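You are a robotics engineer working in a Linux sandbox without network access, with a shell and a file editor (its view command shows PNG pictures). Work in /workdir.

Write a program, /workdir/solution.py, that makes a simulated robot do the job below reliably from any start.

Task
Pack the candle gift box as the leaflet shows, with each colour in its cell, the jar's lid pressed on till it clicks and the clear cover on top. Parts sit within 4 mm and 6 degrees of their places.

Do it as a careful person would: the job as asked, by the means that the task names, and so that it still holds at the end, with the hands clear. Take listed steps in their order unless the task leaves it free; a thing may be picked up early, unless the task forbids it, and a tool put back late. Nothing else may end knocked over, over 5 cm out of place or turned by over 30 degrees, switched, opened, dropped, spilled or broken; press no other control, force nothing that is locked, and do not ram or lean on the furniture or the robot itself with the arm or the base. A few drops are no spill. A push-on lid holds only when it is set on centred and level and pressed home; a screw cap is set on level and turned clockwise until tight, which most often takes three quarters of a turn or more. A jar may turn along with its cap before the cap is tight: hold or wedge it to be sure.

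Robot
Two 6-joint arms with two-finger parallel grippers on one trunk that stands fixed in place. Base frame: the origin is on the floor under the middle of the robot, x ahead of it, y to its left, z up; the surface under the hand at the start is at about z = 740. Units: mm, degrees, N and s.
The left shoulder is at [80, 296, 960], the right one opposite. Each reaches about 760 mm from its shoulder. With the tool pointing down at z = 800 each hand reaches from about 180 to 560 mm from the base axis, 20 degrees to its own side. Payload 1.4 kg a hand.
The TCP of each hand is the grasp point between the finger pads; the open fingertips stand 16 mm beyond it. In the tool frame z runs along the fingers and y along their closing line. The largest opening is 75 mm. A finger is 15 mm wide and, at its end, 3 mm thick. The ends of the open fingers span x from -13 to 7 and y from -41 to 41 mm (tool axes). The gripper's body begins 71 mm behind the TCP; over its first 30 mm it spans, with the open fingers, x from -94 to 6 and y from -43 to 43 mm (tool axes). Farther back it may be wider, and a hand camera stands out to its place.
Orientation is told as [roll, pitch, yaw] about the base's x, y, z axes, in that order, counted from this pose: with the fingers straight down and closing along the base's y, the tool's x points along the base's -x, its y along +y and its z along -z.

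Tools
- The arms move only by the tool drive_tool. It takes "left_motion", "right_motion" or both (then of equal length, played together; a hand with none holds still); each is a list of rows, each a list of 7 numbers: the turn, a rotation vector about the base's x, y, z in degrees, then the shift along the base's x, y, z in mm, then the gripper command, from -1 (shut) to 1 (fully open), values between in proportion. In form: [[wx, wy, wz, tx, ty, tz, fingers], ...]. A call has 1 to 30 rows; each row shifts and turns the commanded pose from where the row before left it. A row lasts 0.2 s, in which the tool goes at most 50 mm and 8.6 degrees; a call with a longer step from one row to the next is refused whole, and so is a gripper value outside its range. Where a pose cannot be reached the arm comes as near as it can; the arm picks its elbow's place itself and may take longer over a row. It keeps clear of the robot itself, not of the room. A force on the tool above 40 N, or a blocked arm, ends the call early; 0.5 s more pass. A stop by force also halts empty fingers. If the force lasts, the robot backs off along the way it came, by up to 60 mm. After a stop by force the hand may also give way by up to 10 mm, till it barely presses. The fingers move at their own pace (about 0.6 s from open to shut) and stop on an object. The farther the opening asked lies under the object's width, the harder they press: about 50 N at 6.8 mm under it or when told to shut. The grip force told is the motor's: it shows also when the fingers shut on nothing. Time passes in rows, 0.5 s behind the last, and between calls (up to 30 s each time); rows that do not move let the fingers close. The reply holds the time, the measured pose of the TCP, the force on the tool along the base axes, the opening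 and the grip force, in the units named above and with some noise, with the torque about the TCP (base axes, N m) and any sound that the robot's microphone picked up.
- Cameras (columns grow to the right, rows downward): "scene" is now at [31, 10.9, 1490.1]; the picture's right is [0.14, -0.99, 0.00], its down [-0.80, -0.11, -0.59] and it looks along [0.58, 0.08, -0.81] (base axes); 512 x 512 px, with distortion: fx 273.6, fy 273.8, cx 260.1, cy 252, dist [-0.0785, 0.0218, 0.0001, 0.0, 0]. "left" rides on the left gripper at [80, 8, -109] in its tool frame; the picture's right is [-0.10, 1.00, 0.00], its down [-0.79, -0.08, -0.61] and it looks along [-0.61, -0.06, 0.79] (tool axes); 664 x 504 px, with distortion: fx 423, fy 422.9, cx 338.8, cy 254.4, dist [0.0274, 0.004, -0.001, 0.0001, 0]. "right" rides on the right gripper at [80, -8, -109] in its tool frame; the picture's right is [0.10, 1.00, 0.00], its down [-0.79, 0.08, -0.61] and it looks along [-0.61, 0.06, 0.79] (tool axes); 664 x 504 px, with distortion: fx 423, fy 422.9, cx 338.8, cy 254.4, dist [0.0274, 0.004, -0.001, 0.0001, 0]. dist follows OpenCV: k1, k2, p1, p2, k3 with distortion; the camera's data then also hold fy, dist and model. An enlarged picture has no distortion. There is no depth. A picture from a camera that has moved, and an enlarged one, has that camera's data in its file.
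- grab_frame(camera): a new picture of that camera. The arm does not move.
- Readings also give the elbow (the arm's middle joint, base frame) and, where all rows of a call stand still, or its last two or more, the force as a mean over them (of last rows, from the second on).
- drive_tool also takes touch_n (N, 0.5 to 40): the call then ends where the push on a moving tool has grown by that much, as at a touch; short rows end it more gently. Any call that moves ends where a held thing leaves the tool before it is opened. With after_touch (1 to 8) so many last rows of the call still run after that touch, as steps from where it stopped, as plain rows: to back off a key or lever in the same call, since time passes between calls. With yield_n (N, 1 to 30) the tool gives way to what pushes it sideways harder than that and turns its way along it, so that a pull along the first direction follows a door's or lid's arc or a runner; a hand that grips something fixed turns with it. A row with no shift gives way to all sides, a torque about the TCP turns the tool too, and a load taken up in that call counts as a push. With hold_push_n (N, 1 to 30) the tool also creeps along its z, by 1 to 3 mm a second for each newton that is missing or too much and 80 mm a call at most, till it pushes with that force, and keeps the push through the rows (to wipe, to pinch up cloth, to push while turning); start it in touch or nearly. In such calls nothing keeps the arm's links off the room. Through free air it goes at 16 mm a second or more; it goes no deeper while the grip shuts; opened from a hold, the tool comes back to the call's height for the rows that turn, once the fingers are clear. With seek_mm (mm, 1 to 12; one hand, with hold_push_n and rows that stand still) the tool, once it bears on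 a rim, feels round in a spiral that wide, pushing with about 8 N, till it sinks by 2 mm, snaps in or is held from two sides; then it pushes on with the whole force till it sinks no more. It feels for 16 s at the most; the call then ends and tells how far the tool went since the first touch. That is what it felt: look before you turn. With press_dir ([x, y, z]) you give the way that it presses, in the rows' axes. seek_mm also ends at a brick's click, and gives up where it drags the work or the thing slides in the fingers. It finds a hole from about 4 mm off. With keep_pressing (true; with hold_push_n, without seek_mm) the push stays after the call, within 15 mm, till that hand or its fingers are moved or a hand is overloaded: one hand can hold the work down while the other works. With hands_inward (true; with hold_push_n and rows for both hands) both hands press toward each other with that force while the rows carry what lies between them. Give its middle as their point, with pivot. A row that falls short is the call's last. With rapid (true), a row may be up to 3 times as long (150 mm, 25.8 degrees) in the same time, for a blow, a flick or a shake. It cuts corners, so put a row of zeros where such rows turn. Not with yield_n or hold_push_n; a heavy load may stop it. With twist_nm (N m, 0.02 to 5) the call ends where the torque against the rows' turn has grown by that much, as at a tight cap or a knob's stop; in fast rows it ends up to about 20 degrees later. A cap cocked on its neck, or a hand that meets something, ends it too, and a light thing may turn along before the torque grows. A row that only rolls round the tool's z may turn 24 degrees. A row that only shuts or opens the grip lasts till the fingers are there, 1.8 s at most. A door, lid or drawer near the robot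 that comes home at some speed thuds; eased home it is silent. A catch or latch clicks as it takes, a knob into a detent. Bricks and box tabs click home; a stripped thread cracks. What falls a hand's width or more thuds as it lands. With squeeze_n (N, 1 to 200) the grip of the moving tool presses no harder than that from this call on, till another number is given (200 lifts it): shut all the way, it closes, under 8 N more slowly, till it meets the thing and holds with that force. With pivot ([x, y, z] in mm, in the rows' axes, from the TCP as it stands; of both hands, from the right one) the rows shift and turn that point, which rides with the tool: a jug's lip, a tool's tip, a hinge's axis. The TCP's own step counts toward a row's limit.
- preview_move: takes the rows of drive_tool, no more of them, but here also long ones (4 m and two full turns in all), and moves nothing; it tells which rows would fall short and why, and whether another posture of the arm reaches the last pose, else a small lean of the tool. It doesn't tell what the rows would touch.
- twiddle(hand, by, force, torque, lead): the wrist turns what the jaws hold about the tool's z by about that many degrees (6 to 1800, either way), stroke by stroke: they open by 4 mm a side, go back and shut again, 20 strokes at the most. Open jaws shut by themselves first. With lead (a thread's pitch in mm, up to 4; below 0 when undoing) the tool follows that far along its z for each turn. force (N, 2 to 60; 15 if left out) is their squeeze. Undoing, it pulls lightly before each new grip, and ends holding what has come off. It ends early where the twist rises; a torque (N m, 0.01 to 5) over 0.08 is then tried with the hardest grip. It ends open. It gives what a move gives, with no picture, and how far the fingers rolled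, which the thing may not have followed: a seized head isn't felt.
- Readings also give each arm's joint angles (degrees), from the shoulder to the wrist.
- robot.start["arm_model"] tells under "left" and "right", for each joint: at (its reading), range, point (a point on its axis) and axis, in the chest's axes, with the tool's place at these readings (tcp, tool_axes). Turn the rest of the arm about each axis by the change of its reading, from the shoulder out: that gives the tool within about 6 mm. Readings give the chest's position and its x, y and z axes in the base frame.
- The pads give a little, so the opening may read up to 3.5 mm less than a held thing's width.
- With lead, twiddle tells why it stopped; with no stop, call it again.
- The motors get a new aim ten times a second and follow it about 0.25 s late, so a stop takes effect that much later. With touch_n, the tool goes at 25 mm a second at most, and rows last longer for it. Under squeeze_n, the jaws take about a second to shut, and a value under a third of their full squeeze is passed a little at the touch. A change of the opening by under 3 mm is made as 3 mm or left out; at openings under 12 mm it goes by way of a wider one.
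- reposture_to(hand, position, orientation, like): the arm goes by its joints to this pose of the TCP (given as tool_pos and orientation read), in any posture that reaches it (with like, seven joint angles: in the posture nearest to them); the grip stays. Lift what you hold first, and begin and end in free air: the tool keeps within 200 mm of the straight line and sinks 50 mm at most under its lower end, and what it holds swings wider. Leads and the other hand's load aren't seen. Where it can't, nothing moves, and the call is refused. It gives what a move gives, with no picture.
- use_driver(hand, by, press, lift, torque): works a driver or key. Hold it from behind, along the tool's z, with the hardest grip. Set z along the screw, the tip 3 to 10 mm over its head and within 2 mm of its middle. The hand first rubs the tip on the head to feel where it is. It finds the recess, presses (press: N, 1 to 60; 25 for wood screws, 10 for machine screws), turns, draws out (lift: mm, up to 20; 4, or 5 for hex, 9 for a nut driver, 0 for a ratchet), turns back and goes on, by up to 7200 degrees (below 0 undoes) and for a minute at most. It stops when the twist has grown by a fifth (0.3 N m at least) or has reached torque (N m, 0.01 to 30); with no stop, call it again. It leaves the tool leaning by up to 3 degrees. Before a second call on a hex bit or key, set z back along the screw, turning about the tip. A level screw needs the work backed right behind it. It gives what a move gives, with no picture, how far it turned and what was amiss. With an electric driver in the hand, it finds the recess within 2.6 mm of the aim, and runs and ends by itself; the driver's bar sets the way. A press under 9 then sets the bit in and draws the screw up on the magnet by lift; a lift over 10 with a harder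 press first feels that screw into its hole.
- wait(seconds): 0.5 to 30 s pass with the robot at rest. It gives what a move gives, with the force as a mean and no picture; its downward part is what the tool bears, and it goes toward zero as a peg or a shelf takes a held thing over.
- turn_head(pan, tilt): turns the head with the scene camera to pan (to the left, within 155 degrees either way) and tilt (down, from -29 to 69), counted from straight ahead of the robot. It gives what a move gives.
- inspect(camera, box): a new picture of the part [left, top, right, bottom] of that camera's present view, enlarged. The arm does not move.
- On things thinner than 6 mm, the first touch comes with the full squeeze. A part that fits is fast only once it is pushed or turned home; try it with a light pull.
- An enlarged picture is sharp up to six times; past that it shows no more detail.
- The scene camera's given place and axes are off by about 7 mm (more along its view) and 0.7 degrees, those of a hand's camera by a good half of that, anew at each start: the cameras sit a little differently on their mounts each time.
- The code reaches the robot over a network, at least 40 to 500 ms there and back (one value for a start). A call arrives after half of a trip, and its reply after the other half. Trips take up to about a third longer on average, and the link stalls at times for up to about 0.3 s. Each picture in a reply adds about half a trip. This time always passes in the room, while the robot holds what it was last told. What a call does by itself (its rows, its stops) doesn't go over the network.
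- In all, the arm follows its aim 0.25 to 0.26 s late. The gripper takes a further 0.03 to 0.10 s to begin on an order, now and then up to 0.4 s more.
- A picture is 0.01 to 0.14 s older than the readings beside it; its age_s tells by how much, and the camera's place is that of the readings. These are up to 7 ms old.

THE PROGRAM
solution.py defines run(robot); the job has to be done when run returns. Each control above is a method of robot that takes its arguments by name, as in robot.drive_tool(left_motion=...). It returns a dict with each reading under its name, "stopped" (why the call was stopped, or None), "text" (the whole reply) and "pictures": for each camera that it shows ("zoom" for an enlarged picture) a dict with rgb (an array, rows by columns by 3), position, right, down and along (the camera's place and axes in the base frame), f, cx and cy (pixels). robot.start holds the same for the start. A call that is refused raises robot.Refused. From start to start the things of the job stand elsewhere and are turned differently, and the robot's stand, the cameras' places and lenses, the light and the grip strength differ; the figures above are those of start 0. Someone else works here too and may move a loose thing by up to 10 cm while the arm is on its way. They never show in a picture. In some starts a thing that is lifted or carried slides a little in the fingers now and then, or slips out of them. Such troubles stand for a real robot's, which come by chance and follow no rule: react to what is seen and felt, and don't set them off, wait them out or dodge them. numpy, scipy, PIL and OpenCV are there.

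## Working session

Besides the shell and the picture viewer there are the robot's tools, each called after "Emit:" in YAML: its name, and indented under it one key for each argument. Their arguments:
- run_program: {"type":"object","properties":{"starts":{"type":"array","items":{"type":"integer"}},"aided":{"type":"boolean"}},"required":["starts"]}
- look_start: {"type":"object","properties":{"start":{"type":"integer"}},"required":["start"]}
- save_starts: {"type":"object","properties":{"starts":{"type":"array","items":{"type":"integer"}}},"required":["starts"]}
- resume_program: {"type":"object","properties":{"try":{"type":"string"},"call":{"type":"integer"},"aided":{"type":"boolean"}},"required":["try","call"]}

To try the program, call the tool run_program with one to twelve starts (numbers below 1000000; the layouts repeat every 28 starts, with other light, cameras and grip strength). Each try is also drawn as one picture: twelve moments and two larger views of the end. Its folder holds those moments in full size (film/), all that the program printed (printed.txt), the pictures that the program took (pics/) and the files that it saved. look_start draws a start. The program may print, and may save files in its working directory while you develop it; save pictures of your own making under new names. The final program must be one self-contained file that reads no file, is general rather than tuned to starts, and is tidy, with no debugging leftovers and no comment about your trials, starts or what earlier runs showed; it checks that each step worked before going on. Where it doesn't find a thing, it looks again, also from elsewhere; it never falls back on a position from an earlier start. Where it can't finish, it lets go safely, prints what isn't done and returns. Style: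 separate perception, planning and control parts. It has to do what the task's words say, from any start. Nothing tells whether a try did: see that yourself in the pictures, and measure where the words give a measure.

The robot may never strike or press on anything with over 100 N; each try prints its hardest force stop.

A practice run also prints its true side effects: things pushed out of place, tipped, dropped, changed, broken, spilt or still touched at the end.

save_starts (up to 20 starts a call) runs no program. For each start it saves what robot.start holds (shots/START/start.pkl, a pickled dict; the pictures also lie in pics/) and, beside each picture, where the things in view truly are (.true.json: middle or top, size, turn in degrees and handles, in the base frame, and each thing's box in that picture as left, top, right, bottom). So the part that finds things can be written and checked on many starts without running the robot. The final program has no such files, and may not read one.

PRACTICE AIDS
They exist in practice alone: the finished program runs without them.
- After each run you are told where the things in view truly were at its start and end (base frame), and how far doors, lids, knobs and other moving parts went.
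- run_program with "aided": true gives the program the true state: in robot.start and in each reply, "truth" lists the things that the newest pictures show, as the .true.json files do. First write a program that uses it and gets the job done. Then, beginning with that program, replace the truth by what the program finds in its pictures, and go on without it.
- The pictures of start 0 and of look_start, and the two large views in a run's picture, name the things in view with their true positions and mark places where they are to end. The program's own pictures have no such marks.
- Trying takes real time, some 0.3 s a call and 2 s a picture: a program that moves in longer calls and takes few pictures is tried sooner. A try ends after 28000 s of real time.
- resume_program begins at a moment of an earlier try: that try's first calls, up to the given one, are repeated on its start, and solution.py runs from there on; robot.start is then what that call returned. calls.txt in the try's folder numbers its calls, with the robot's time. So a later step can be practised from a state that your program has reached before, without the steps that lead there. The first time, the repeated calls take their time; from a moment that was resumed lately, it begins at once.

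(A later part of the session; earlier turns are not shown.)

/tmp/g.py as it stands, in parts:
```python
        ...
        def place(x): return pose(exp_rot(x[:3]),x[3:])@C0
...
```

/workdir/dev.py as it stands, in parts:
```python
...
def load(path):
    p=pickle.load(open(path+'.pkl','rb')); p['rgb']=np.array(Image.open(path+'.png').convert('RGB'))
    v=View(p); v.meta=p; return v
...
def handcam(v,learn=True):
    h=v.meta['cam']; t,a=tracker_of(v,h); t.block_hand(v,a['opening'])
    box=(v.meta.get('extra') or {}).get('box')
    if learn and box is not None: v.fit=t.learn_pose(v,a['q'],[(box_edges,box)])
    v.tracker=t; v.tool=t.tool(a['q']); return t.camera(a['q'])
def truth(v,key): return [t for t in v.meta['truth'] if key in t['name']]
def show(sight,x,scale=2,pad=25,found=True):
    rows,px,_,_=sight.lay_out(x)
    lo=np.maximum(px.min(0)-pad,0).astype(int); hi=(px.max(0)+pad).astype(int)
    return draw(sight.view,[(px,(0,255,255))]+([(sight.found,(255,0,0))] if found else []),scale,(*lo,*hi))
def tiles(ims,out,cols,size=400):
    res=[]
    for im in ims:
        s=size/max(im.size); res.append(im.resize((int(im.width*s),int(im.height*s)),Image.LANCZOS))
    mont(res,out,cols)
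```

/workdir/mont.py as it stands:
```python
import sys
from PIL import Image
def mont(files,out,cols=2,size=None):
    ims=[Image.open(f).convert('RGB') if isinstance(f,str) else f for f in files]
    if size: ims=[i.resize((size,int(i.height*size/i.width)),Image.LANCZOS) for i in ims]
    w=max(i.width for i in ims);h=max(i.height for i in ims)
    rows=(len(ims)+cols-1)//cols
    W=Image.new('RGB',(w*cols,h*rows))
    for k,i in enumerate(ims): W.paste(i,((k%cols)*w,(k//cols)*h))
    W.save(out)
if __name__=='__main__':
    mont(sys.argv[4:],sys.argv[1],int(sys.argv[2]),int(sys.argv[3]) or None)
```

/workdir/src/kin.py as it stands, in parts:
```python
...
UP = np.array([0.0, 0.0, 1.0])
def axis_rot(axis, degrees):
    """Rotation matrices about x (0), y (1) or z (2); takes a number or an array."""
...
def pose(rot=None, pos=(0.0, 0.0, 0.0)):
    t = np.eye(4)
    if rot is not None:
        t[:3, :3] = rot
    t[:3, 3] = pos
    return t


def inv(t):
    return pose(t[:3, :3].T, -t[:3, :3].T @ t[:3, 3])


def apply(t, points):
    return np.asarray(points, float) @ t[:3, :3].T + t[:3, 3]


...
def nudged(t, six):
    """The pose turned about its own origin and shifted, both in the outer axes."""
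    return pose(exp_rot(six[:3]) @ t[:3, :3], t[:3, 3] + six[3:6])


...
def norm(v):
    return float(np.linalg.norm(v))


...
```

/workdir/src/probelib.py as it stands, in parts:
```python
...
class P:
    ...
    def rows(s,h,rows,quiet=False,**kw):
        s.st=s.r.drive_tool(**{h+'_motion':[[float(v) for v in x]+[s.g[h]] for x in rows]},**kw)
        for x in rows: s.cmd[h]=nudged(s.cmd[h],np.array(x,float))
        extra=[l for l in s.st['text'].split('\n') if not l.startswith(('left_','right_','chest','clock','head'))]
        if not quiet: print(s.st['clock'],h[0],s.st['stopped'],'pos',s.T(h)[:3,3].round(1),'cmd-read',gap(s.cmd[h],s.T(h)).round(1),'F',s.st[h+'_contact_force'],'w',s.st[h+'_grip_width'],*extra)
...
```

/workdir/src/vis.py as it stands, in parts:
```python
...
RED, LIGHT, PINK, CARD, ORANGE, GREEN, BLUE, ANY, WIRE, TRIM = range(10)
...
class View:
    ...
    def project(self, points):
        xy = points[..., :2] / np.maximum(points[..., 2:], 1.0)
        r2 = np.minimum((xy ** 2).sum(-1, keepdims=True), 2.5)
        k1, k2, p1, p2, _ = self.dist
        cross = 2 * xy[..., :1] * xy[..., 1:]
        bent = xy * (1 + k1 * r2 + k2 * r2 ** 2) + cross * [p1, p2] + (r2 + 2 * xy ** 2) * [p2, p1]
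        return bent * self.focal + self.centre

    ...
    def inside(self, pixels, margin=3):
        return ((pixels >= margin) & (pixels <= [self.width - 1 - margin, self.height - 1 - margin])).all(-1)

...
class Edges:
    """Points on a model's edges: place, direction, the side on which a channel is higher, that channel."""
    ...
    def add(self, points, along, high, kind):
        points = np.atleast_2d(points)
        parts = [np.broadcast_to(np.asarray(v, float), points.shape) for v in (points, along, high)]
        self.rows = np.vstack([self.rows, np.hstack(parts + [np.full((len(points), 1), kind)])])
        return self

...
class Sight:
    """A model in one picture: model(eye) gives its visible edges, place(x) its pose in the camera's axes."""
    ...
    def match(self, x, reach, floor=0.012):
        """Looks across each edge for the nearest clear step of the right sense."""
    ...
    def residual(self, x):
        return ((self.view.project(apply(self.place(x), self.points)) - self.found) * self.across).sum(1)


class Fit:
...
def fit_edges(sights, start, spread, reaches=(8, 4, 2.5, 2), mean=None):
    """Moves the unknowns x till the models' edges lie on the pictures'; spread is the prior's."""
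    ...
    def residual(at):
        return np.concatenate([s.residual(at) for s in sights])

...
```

View /tmp/m1.png

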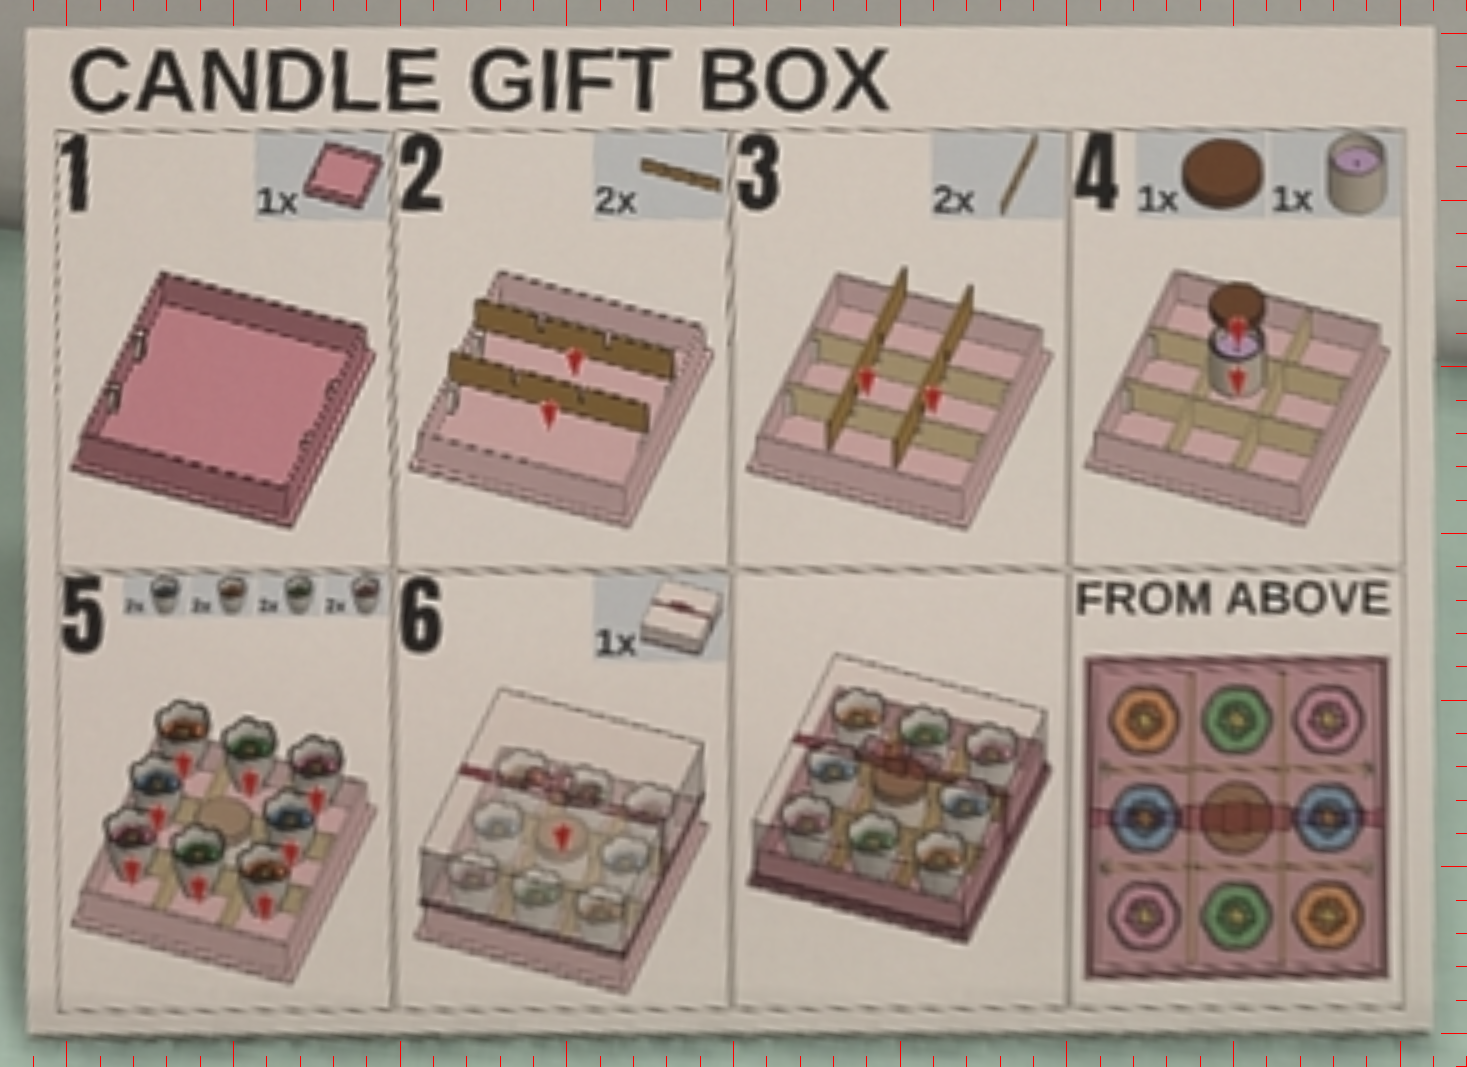

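View /tmp/m2.png

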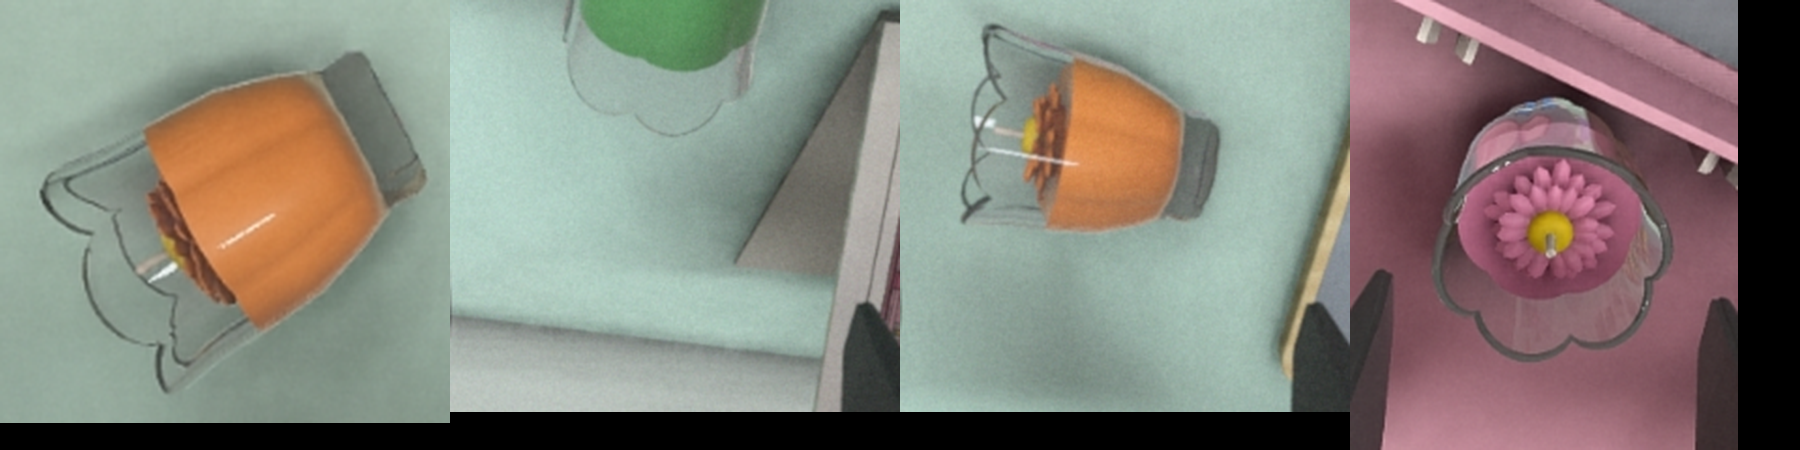

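```bash
cd /workdir && cat > /tmp/c.py <<'EOF'
import sys; sys.path.insert(0,'/workdir')
from dev import *
from scipy.optimize import least_squares
def rim(p,phi):
    g=1-np.abs(np.cos(3*phi))**p[4]; r=p[0]-p[1]*g
    return np.stack([r*np.cos(phi),r*np.sin(phi),p[2]-p[3]*g],-1)
phi=np.radians(np.arange(1.25,360,2.5)); phi=phi[np.abs(np.cos(3*phi))>.15]
shape=np.array([21.3,1.5,53.7,3.5,1.0])
def model(eye):
    P=rim(shape,phi); return Edges().add(P,rim(shape,phi+.01)-rim(shape,phi-.01),P*[1,1,0],WIRE)
def modelu(eye):
    e=model(eye); e.rows[:,3:6]/=np.linalg.norm(e.rows[:,3:6],axis=1,keepdims=True); e.rows[:,6:9]/=20; return e
items=[]
for f in sorted(glob.glob('runs/010_start*/v*tulafter.png'))+sorted(glob.glob('runs/010_start*/v*tulopen.png')):
    v=load(f[:-4]); cam=handcam(v); box=v.meta['extra']['box']
    for t in truth(v,'tulip'):
        T=pose(axis_rot(2,t['yaw']),np.array(t['centre'])-[0,0,27]); c=apply(inv(cam)@T,[0,0,54])
        if t['tilt']==0 and c[2]<200 and v.inside(v.project(c),70) and norm(T[:2,3]-box[:2,3])<130:
            items.append([Sight(v,modelu,lambda x,M=inv(cam),T=T:M@nudged(T,x)),None,f,T,cam])
print(len(items))
sp=np.array([.3,.3,30,1.2,1.2,.8])
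for it in items:
    fs=[fit_edges([it[0]],[0,0,y,0,0,0],sp,(8,6,4,3)) for y in range(-30,30,10)]; it[1]=max(fs,key=lambda f:f.score).x
for rep in range(4):
    for it in items: it[0].match(it[1],3); it[0].phi=np.arctan2(it[0].points[:,1],it[0].points[:,0])
    def res(z):
        out=[]
        for i,it in enumerate(items):
            s=it[0]; x=z[5+6*i:11+6*i]; s.points=rim(z[:5],s.phi); out+=[s.residual(x)*np.sqrt(s.weight),x/sp*.5]
        return np.concatenate(out)
    r=least_squares(res,np.r_[shape,np.concatenate([it[1] for it in items])],loss='cauchy',f_scale=.5,max_nfev=15)
    shape=r.x[:5]
    for i,it in enumerate(items): it[1]=r.x[5+6*i:11+6*i]
    print(shape,np.median(np.abs(r.fun)))
for it in items: print(it[2][-28:],it[1])
tiles([show(it[0],it[1],3) for it in items[:8]],'/tmp/m1.png',4,430)
# yellow centre
for it in items:
    s=it[0]; v=s.view; M=s.place(it[1]); im=v.soft; m=((im[...,1]-im[...,2])>.25)&((im[...,0]-im[...,2])>.3)&(im[...,1]>.72*im[...,0])
    c=v.project(apply(M,[0,0,36])); yy,xx=np.nonzero(m); k=np.hypot(xx-c[0],yy-c[1])<25
    if k.sum()>50:
        (cx,cy),rr=cv2.minEnclosingCircle(np.c_[xx[k],yy[k]].astype(np.float32)); zs=np.arange(25,45,.1); d=np.linalg.norm(v.project(apply(M,np.outer(zs,UP)))-[cx,cy],axis=1); print('yellow z',zs[d.argmin()].round(1),d.min().round(1),'r',(rr*apply(M,[0,0,36])[2]/v.focal[0]).round(2),end='; ')
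EOF
python3 /tmp/c.py
```

```text
18
[21.74  1.56 54.81  4.82  0.83] 0.23725392659891875
[21.81  1.62 55.28  5.08  0.77] 0.23452453046990346
[21.83  1.63 55.25  5.13  0.77] 0.24403157273212794
[21.81  1.61 55.39  5.12  0.76] 0.24475334093836587
_start10/v021_r_tulafter.png [ 0.33  1.84  3.61 -1.92  0.1  -0.43]
_start10/v029_r_tulafter.png [ 0.06 -0.02 17.55 -3.18 -0.17 -0.21]
_start10/v029_r_tulafter.png [  0.04   0.08 -22.85   0.82  -0.1   -4.34]
_start13/v023_r_tulafter.png [ 0.09 -0.41  0.2   0.65 -0.52  0.42]
_start13/v031_r_tulafter.png [-0.04 -0.57  0.11  0.93 -0.6   0.48]
_start13/v031_r_tulafter.png [-4.1   0.04 -1.1   0.77 -1.88 -0.61]
0_start2/v022_r_tulafter.png [ 1.68  0.09 -0.23 -0.78  1.2  -0.97]
0_start2/v030_r_tulafter.png [-0.08 -0.06  1.94 -0.47 -0.31  0.21]
0_start2/v030_r_tulafter.png [-0.16 -0.35  1.25 -0.02  0.96  0.61]
0_start10/v020_r_tulopen.png [ 0.02 -0.99 -0.58  0.94 -0.38 -0.7 ]
0_start10/v028_r_tulopen.png [-0.03  4.22  8.53 -5.56 -0.24 -0.01]
0_start10/v028_r_tulopen.png [-0.49  3.35  3.73 -4.44  0.53  0.7 ]
0_start13/v022_r_tulopen.png [ 0.09 -0.08 -0.19 -0.05 -0.9   0.74]
0_start13/v030_r_tulopen.png [  0.25   0.22 -57.98   0.79   0.02  -0.17]
0_start13/v030_r_tulopen.png [-3.27  0.01 -1.62  0.33 -1.47  0.22]
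10_start2/v021_r_tulopen.png [ 0.08  1.33  0.63 -1.78 -0.37 -0.36]
10_start2/v029_r_tulopen.png [-3.18 -0.02  0.18 -1.38 -2.47  0.07]
10_start2/v029_r_tulopen.png [-0.84 -0.66  0.05  0.19  0.14  0.07]
yellow z 43.9 0.5 r 4.25; yellow z 44.5 0.8 r 4.7; yellow z 42.5 0.3 r 4.02; yellow z 41.7 2.1 r 3.65; yellow z 41.4 0.0 r 4.44; yellow z 42.1 0.4 r 4.5; yellow z 42.6 2.5 r 2.78; yellow z 43.6 0.5 r 4.57; yellow z 42.7 0.3 r 4.06; yellow z 44.5 2.4 r 3.78; yellow z 41.7 0.7 r 4.12; yellow z 41.9 0.3 r 4.16; yellow z 42.8 0.6 r 3.96; 
```

View /tmp/m1.png

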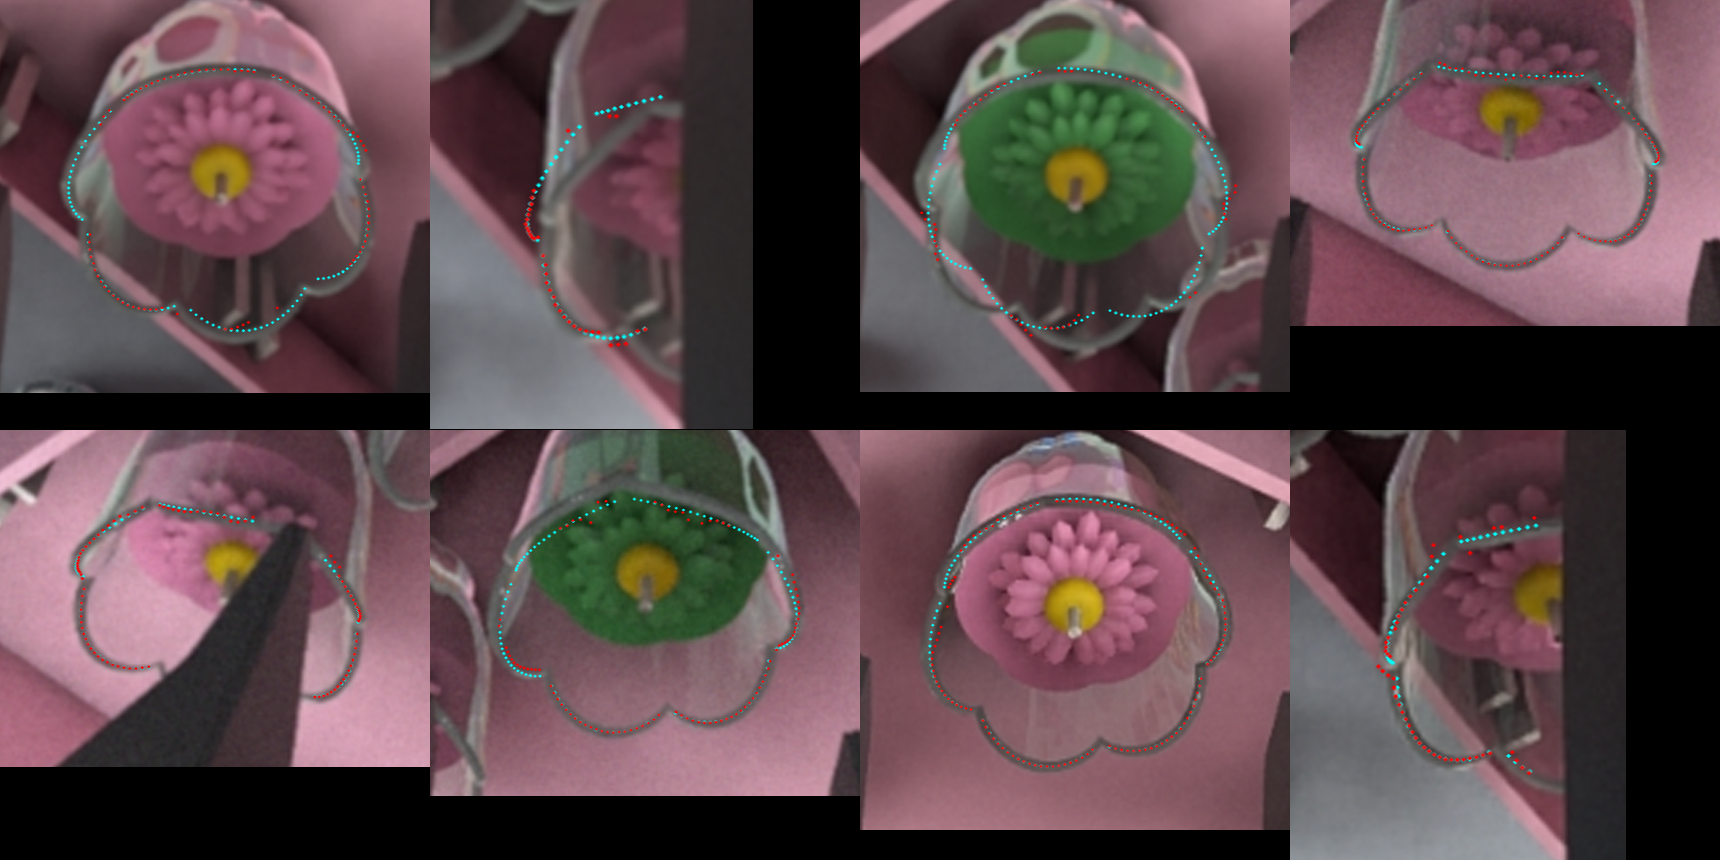

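```bash
cd /workdir; ls; ls src; wc -l src/*.py; cat build.py
```

```text
build.py
dev.py
devscene.py
mont.py
pics
runs
shots
solution.py
src
start0
ctl.py
devlog.py
kin.py
models.py
p2.py
p3.py
p4.py
p5.py
p6.py
p7.py
plan.py
probelib.py
track.py
vis.py
  155 src/ctl.py
   27 src/devlog.py
  153 src/kin.py
  105 src/models.py
   28 src/p2.py
   24 src/p3.py
   27 src/p4.py
   79 src/p5.py
  106 src/p6.py
  114 src/p7.py
   94 src/plan.py
   37 src/probelib.py
  117 src/track.py
  207 src/vis.py
 1273 total
import sys,re
mods=sys.argv[1:]
out=[]
for i,m in enumerate(mods):
    t=open(f'src/{m}.py').read()
    t=re.sub(r'^from \w+ import \*\n','',t,flags=re.M)
    out.append(t.strip('\n')+'\n')
open('solution.py','w').write('\n\n'.join(out))
```

```bash
cd /workdir; cat src/kin.py src/vis.py
```

```text
import math
import numpy as np
import cv2
from scipy.spatial.transform import Rotation

# ---------------------------------------------------------------- geometry helpers

HANDS = ("left", "right")
SIDE = {"left": 1.0, "right": -1.0}
TOOL_DOWN = np.diag([-1.0, 1.0, -1.0])
UP = np.array([0.0, 0.0, 1.0])


def axis_rot(axis, degrees):
    """Rotation matrices about x (0), y (1) or z (2); takes a number or an array."""
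    a = np.radians(np.asarray(degrees, float))
    i, j = (axis + 1) % 3, (axis + 2) % 3
    m = np.zeros(a.shape + (3, 3))
    m[..., axis, axis] = 1.0
    m[..., i, i] = m[..., j, j] = np.cos(a)
    m[..., j, i] = np.sin(a)
    m[..., i, j] = -np.sin(a)
    return m


def exp_rot(degrees):
    return cv2.Rodrigues(np.radians(np.asarray(degrees, float)))[0]


def log_rot(m):
    return Rotation.from_matrix(m).as_rotvec(degrees=True)


def pose(rot=None, pos=(0.0, 0.0, 0.0)):
    t = np.eye(4)
    if rot is not None:
        t[:3, :3] = rot
    t[:3, 3] = pos
    return t


def inv(t):
    return pose(t[:3, :3].T, -t[:3, :3].T @ t[:3, 3])


def apply(t, points):
    return np.asarray(points, float) @ t[:3, :3].T + t[:3, 3]


def shifted(t, by):
    return pose(t[:3, :3], t[:3, 3] + by)


def nudged(t, six):
    """The pose turned about its own origin and shifted, both in the outer axes."""
    return pose(exp_rot(six[:3]) @ t[:3, :3], t[:3, 3] + six[3:6])


def gap(target, now):
    """Turn (degrees) and shift (mm) that lead from one pose to another."""
    return np.r_[log_rot(target[:3, :3] @ now[:3, :3].T), target[:3, 3] - now[:3, 3]]


def unit(v):
    v = np.asarray(v, float)
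    return v / max(np.linalg.norm(v), 1e-9)


def norm(v):
    return float(np.linalg.norm(v))


def wrap(degrees, period=360.0):
    return (degrees + period / 2) % period - period / 2


def yaw_of(t):
    return math.degrees(math.atan2(t[1, 0], t[0, 0]))


def tilt_of(t):
    return math.degrees(math.acos(np.clip(t[2, 2], -1, 1)))


def tool_rot(yaw, lean=0.0, side=0.0):
    """Fingers down, turned by yaw, leaning away from the camera and to the side."""
    return axis_rot(2, yaw) @ axis_rot(0, side) @ axis_rot(1, -np.asarray(lean, float)) @ TOOL_DOWN


# ---------------------------------------------------------------- arm kinematics

SHOULDER_OFFSET, UPPER_ARM, FOREARM, FOREARM_BEND, WRIST_LINK = 20.0, 264.0, 252.25, 13.76, 74.0
TCP_FROM_WRIST = np.array([44.0, 0.0, 166.3])
JOINT_LOW = np.array([-148.0, -88.0, 18.0, -88.0, 2.0, -118.0])
JOINT_HIGH = np.array([173.0, 118.0, 175.0, 88.0, 178.0, 118.0])


def arm_root(hand):
    return np.array([60.0, 300.0 * SIDE[hand], 960.0])


def arm_chain(hand, q):
    """Tool poses and the shoulder, elbow and two wrist points for rows of joint angles."""
    q = np.asarray(q, float)
    s = SIDE[hand]
    swing = axis_rot(2, -s * q[..., 0])
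    shoulder = arm_root(hand) + SHOULDER_OFFSET * swing[..., :, 0]
    elbow = shoulder + UPPER_ARM * (swing @ axis_rot(1, q[..., 1]))[..., :, 2]
    wrist = elbow + FOREARM * (swing @ axis_rot(1, q[..., 1] + q[..., 2] - FOREARM_BEND))[..., :, 2]
    link = swing @ axis_rot(1, q[..., 1] + q[..., 2] + q[..., 3])
    centre = wrist + WRIST_LINK * link[..., :, 2]
    rot = link @ axis_rot(0, -s * (q[..., 4] - 90.0)) @ axis_rot(2, -s * q[..., 5])
    t = np.zeros(q.shape[:-1] + (4, 4))
    t[..., :3, :3] = rot
    t[..., :3, 3] = centre + rot @ TCP_FROM_WRIST
    t[..., 3, 3] = 1.0
    return t, np.stack([shoulder, elbow, wrist, centre], -2)


def forward(hand, q):
    return arm_chain(hand, q)[0]


def inverse(hand, t):
    """Joint angles for tool poses, and the room left to the arm's full stretch (below 0: too far)."""
    s = SIDE[hand]
    rot = t[..., :3, :3]
    centre = t[..., :3, 3] - rot @ TCP_FROM_WRIST - arm_root(hand)
    azimuth = np.degrees(np.arctan2(centre[..., 1], centre[..., 0]))
    local = axis_rot(2, -azimuth) @ rot
    swing = -np.degrees(np.arcsin(np.clip(local[..., 1, 2], -1, 1)))
    pitch = np.degrees(np.arctan2(local[..., 0, 2], local[..., 2, 2])) % 360.0
    rest = axis_rot(0, -swing) @ axis_rot(1, -pitch) @ local
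    roll = np.degrees(np.arctan2(rest[..., 1, 0], rest[..., 0, 0]))
    out = np.hypot(centre[..., 0], centre[..., 1]) - SHOULDER_OFFSET - WRIST_LINK * np.sin(np.radians(pitch))
    up = centre[..., 2] - WRIST_LINK * np.cos(np.radians(pitch))
    span = np.hypot(out, up)
    bend = np.arccos(np.clip((span ** 2 - UPPER_ARM ** 2 - FOREARM ** 2) / (2 * UPPER_ARM * FOREARM), -1, 1))
    lift = np.degrees(np.arctan2(out, up) - np.arctan2(FOREARM * np.sin(bend), UPPER_ARM + FOREARM * np.cos(bend)))
    elbow = np.degrees(bend) + FOREARM_BEND
    q = np.stack([-s * azimuth, lift, elbow, pitch - lift - elbow, 90.0 - s * swing, -s * roll], -1)
    return q, UPPER_ARM + FOREARM - span


def joint_room(q):
    """Degrees left to the nearest joint limit."""
    return np.minimum(q - JOINT_LOW, JOINT_HIGH - q).min(-1)


def pose_slopes(locate, q):
    """How the pose locate(q) turns and shifts for a degree of each joint (6 by 6)."""
    poses = locate(q + 0.05 * np.vstack([np.zeros(6), np.eye(6)]))
    return np.stack([gap(t, poses[0]) for t in poses[1:]], 1) / 0.05
from kin import *

# ---------------------------------------------------------------- perception: pictures and edge fitting

# How an edge shows: the weights of red, green and blue, and for a dark line half its width in mm.
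RED, LIGHT, PINK, CARD, ORANGE, GREEN, BLUE, ANY, WIRE, TRIM = range(10)
LOOKS = np.array([[1, 0, 0, 0], [0.33, 0.33, 0.33, 0], [1.5, -1.5, 0, 0], [0, 1.5, -1.5, 0], [1, 0, -1, 0],
                  [-0.6, 1.2, -0.6, 0], [-1.2, 0, 1.2, 0], [0.45, 0.45, 0.45, 0], [0.6, 0.6, 0.6, 1.3], [0, 0.6, 0, 2.6]],
                 np.float32)


class View:
    """One picture with its lens. Camera axes: x right, y down, z along the view."""

    def __init__(self, pic):
        self.rgb = np.ascontiguousarray(pic["rgb"])
        self.height, self.width = self.rgb.shape[:2]
        self.focal = np.array([pic["f"], pic.get("fy", pic["f"])], float)
        self.centre = np.array([pic["cx"], pic["cy"]], float)
        self.dist = np.array(pic.get("dist", np.zeros(5)), float)
        u, _, vt = np.linalg.svd(np.array([pic["right"], pic["down"], pic["along"]], float).T)
        self.told = pose(u @ vt, pic["position"])
        self.blocked = np.zeros((self.height, self.width), bool)
        self.soft = cv2.GaussianBlur(self.rgb.astype(np.float32) / 255, (0, 0), 0.7)

    def project(self, points):
        xy = points[..., :2] / np.maximum(points[..., 2:], 1.0)
        r2 = np.minimum((xy ** 2).sum(-1, keepdims=True), 2.5)
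        k1, k2, p1, p2, _ = self.dist
        cross = 2 * xy[..., :1] * xy[..., 1:]
        bent = xy * (1 + k1 * r2 + k2 * r2 ** 2) + cross * [p1, p2] + (r2 + 2 * xy ** 2) * [p2, p1]
        return bent * self.focal + self.centre

    def rays(self, pixels):
        pixels = np.asarray(pixels, float)
        points = np.concatenate([(pixels - self.centre) / self.focal, np.ones(pixels.shape[:-1] + (1,))], -1)
        for _ in range(6):
            points[..., :2] += (pixels - self.project(points)) / self.focal
        return points

    def inside(self, pixels, margin=3):
        return ((pixels >= margin) & (pixels <= [self.width - 1 - margin, self.height - 1 - margin])).all(-1)

    def free(self, pixels, margin=3):
        ok = self.inside(pixels, margin)
        at = np.rint(pixels[ok]).astype(int)
        ok[ok] = ~self.blocked[at[:, 1], at[:, 0]]
        return ok


def sample(image, pixels):
    shape = pixels.shape[:-1]
    if not pixels.size:
        return np.zeros(shape + image.shape[2:], np.float32)
    flat = pixels.reshape(shape[0], -1, 2).astype(np.float32)
    return cv2.remap(image, flat, None, cv2.INTER_LINEAR, borderMode=cv2.BORDER_REPLICATE).reshape(shape + image.shape[2:])


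class Edges:
    """Points on a model's edges: place, direction, the side on which a channel is higher, that channel."""

    def __init__(self, rows=None):
        self.rows = np.zeros((0, 10)) if rows is None else rows

    def add(self, points, along, high, kind):
        points = np.atleast_2d(points)
        parts = [np.broadcast_to(np.asarray(v, float), points.shape) for v in (points, along, high)]
        self.rows = np.vstack([self.rows, np.hstack(parts + [np.full((len(points), 1), kind)])])
        return self

    def line(self, a, b, high, kind, step=4.0):
        a, b = np.asarray(a, float), np.asarray(b, float)
        n = max(1, int(norm(b - a) / step))
        return self.add(a + np.outer((np.arange(n) + 0.5) / n, b - a), unit(b - a), high, kind)

    def without_hidden(self, eye, blocks):
        """Drops the points that lie behind any block (low corner, high corner) as seen from the eye."""
        if not len(blocks) or not len(self.rows):
            return self
        blocks = np.asarray(blocks, float)
        ray = self.rows[:, None, :3] - eye
        ray = np.where(np.abs(ray) < 1e-9, 1e-9, ray)
        a, b = (blocks[:, 0] + 0.02 - eye) / ray, (blocks[:, 1] - 0.02 - eye) / ray
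        enter, leave = np.minimum(a, b).max(-1), np.maximum(a, b).min(-1)
        return Edges(self.rows[~((enter < leave) & (enter < 1) & (leave > 0)).any(1)])


class Sight:
    """A model in one picture: model(eye) gives its visible edges, place(x) its pose in the camera's axes."""

    def __init__(self, view, model, place, sigma=1.0):
        self.view, self.model, self.place, self.sigma = view, model, place, sigma

    def lay_out(self, x):
        t = self.place(x)
        rows = self.model(inv(t)[:3, 3]).rows
        points = apply(t, rows[:, :3])
        pixels = self.view.project(points)
        along = self.view.project(points + 0.2 * rows[:, 3:6] @ t[:3, :3].T) - pixels
        high = self.view.project(points + 0.2 * rows[:, 6:9] @ t[:3, :3].T) - pixels
        along /= np.maximum(np.linalg.norm(along, axis=1, keepdims=True), 1e-9)
        across = along[:, ::-1] * [1, -1]
        across *= np.where((across * high).sum(1) < 0, -1.0, 1.0)[:, None]
        keep = (points[:, 2] > 20) & self.view.free(pixels)
        self.scale = self.view.focal[0] / points[keep, 2]
        return rows[keep], pixels[keep], along[keep], across[keep]

    def response(self, kinds, pixels, along, across, offsets):
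        """How much the picture looks like each edge at these offsets across it."""
        grid = (pixels[:, None, None] + offsets[:, None, None] * across[:, None, None]
                + np.arange(-2, 3)[:, None] * along[:, None, None])
        profile = sample(self.view.soft, grid).mean(2)
        looks = LOOKS[kinds]
        step = (profile[:, 2:] - profile[:, :-2]) * looks[:, None, :3]
        result = np.where((kinds == ANY)[:, None], np.linalg.norm(step, axis=2), step.sum(2))
        line = looks[:, 3] > 0
        aside = (np.maximum(looks[:, 3] * self.scale, 1.8)[:, None] * across)[line, None, None]
        sides = np.minimum(*(sample(self.view.soft, grid[line] + s * aside).mean(2) for s in (1, -1)))
        result[line] = ((sides - profile[line]) * looks[line, None, :3]).max(2)[:, 1:-1]
        return result

    def match(self, x, reach, floor=0.012):
        """Looks across each edge for the nearest clear step of the right sense."""
        rows, pixels, along, across = self.lay_out(x)
        self.tried = len(rows)
        offsets = np.arange(-reach - 1.5, reach + 1.6, 0.5)
        slope = self.response(rows[:, 9].astype(int), pixels, along, across, offsets)
        left, mid, right = slope[:, :-2], slope[:, 1:-1], slope[:, 2:]
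        peak = (mid >= left) & (mid > right) & (mid > floor)
        merit = peak * np.sqrt(np.maximum(mid, 0)) * np.exp(-0.7 * (offsets[2:-2] / reach) ** 2)
        i, j = np.arange(len(rows)), merit.argmax(1) if len(rows) else np.zeros(0, int)
        shift = offsets[2:-2][j] + 0.25 * (left - right)[i, j] / np.minimum((left - 2 * mid + right)[i, j], -1e-9)
        found = pixels + np.clip(shift, -reach - 1, reach + 1)[:, None] * across
        good = (merit[i, j] > 0) & self.view.free(found)
        self.points, self.found, self.across = rows[good, :3], found[good], across[good]
        self.weight = np.minimum(mid[i, j][good] / (3 * floor), 1.0)

    def residual(self, x):
        return ((self.view.project(apply(self.place(x), self.points)) - self.found) * self.across).sum(1)


class Fit:
    def __init__(self, x, info, score, tried):
        self.x, self.info, self.score, self.tried = x, info, score, tried
        self.share = score / max(tried, 1)


def fit_edges(sights, start, spread, reaches=(8, 4, 2.5, 2), mean=None):
    """Moves the unknowns x till the models' edges lie on the pictures'; spread is the prior's."""
    x = np.array(start, float)
    mean = np.zeros(len(x)) if mean is None else mean
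    spread = np.asarray(spread, float)
    prior = np.diag(spread ** -2.0) if spread.ndim == 1 else np.linalg.inv(spread)

    def residual(at):
        return np.concatenate([s.residual(at) for s in sights])

    for reach in reaches:
        for s in sights:
            s.match(x, reach)
        strength = np.concatenate([s.weight for s in sights])
        base = np.concatenate([s.weight / s.sigma ** 2 for s in sights])
        r = residual(x)
        slope = np.stack([(residual(x + 0.01 * e) - r) / 0.01 for e in np.eye(len(x))], 1)
        for scale in (0.6, 0.35, 0.25, 0.25):
            w = base / (1 + (r / (scale * reach)) ** 2) ** 2
            info = slope.T @ (slope * w[:, None])
            step = -np.linalg.solve(info + prior, slope.T @ (w * r) + prior @ (x - mean))
            x, r = x + step, r + slope @ step
    return Fit(x, info, float((strength * np.exp(-0.5 * (r / 0.6) ** 2)).sum()), sum(s.tried for s in sights))


def best_shifts(sight, x, reach, count=4, turns=(0.0,)):
    """Turns of the camera (rotation vectors) that bring the model's outline onto the picture's."""
    view = sight.view
    rows, pixels, _, across = sight.lay_out(x)
    rows, pixels, across = (v[rows[:, 9] < ANY] for v in (rows, pixels, across))
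    if len(rows) < 8:
        return []
    stride = max(1, int(reach / 20))
    steps = np.arange(-reach, reach + 1, stride)
    pad = int(reach + 60)
    slopes = {}
    for kind in np.unique(rows[:, 9]).astype(int):
        soft = cv2.GaussianBlur(view.soft @ LOOKS[kind, :3], (0, 0), 0.8 * stride)
        g = np.dstack([cv2.Sobel(soft, cv2.CV_32F, 1, 0), cv2.Sobel(soft, cv2.CV_32F, 0, 1)]) / 8
        g /= np.linalg.norm(g, axis=2, keepdims=True) + 0.02 / stride
        g[view.blocked] = 0
        slopes[kind] = np.pad(g, ((pad, pad), (pad, pad), (0, 0)))
    middle = pixels.mean(0)
    found = []
    for turn in turns:
        spin = axis_rot(2, turn)[:2, :2]
        at = np.rint((pixels - middle) @ spin.T + middle).astype(int) + pad + steps[0]
        total = np.zeros((len(steps), len(steps)), np.float32)
        span = len(steps) * stride
        for (u, v), n, kind in list(zip(at, (across @ spin.T).astype(np.float32), rows[:, 9]))[::1 + len(rows) // 250]:
            patch = slopes[int(kind)][max(v, 0):v + span:stride, max(u, 0):u + span:stride]
            if patch.shape[:2] == total.shape:
                total += np.maximum(patch @ n, 0) ** 3
        for v, u in zip(*np.nonzero(total >= cv2.dilate(total, np.ones((5, 5))))):
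            found.append((total[v, u], turn, steps[u], steps[v]))
    result = []
    for _, turn, du, dv in sorted(found, reverse=True)[:count]:
        before, after = (unit(r) for r in view.rays([middle, middle + [du, dv]]))
        result.append(log_rot(exp_rot(np.degrees(np.cross(before, after))) @ exp_rot(before * turn)))
    return result
```

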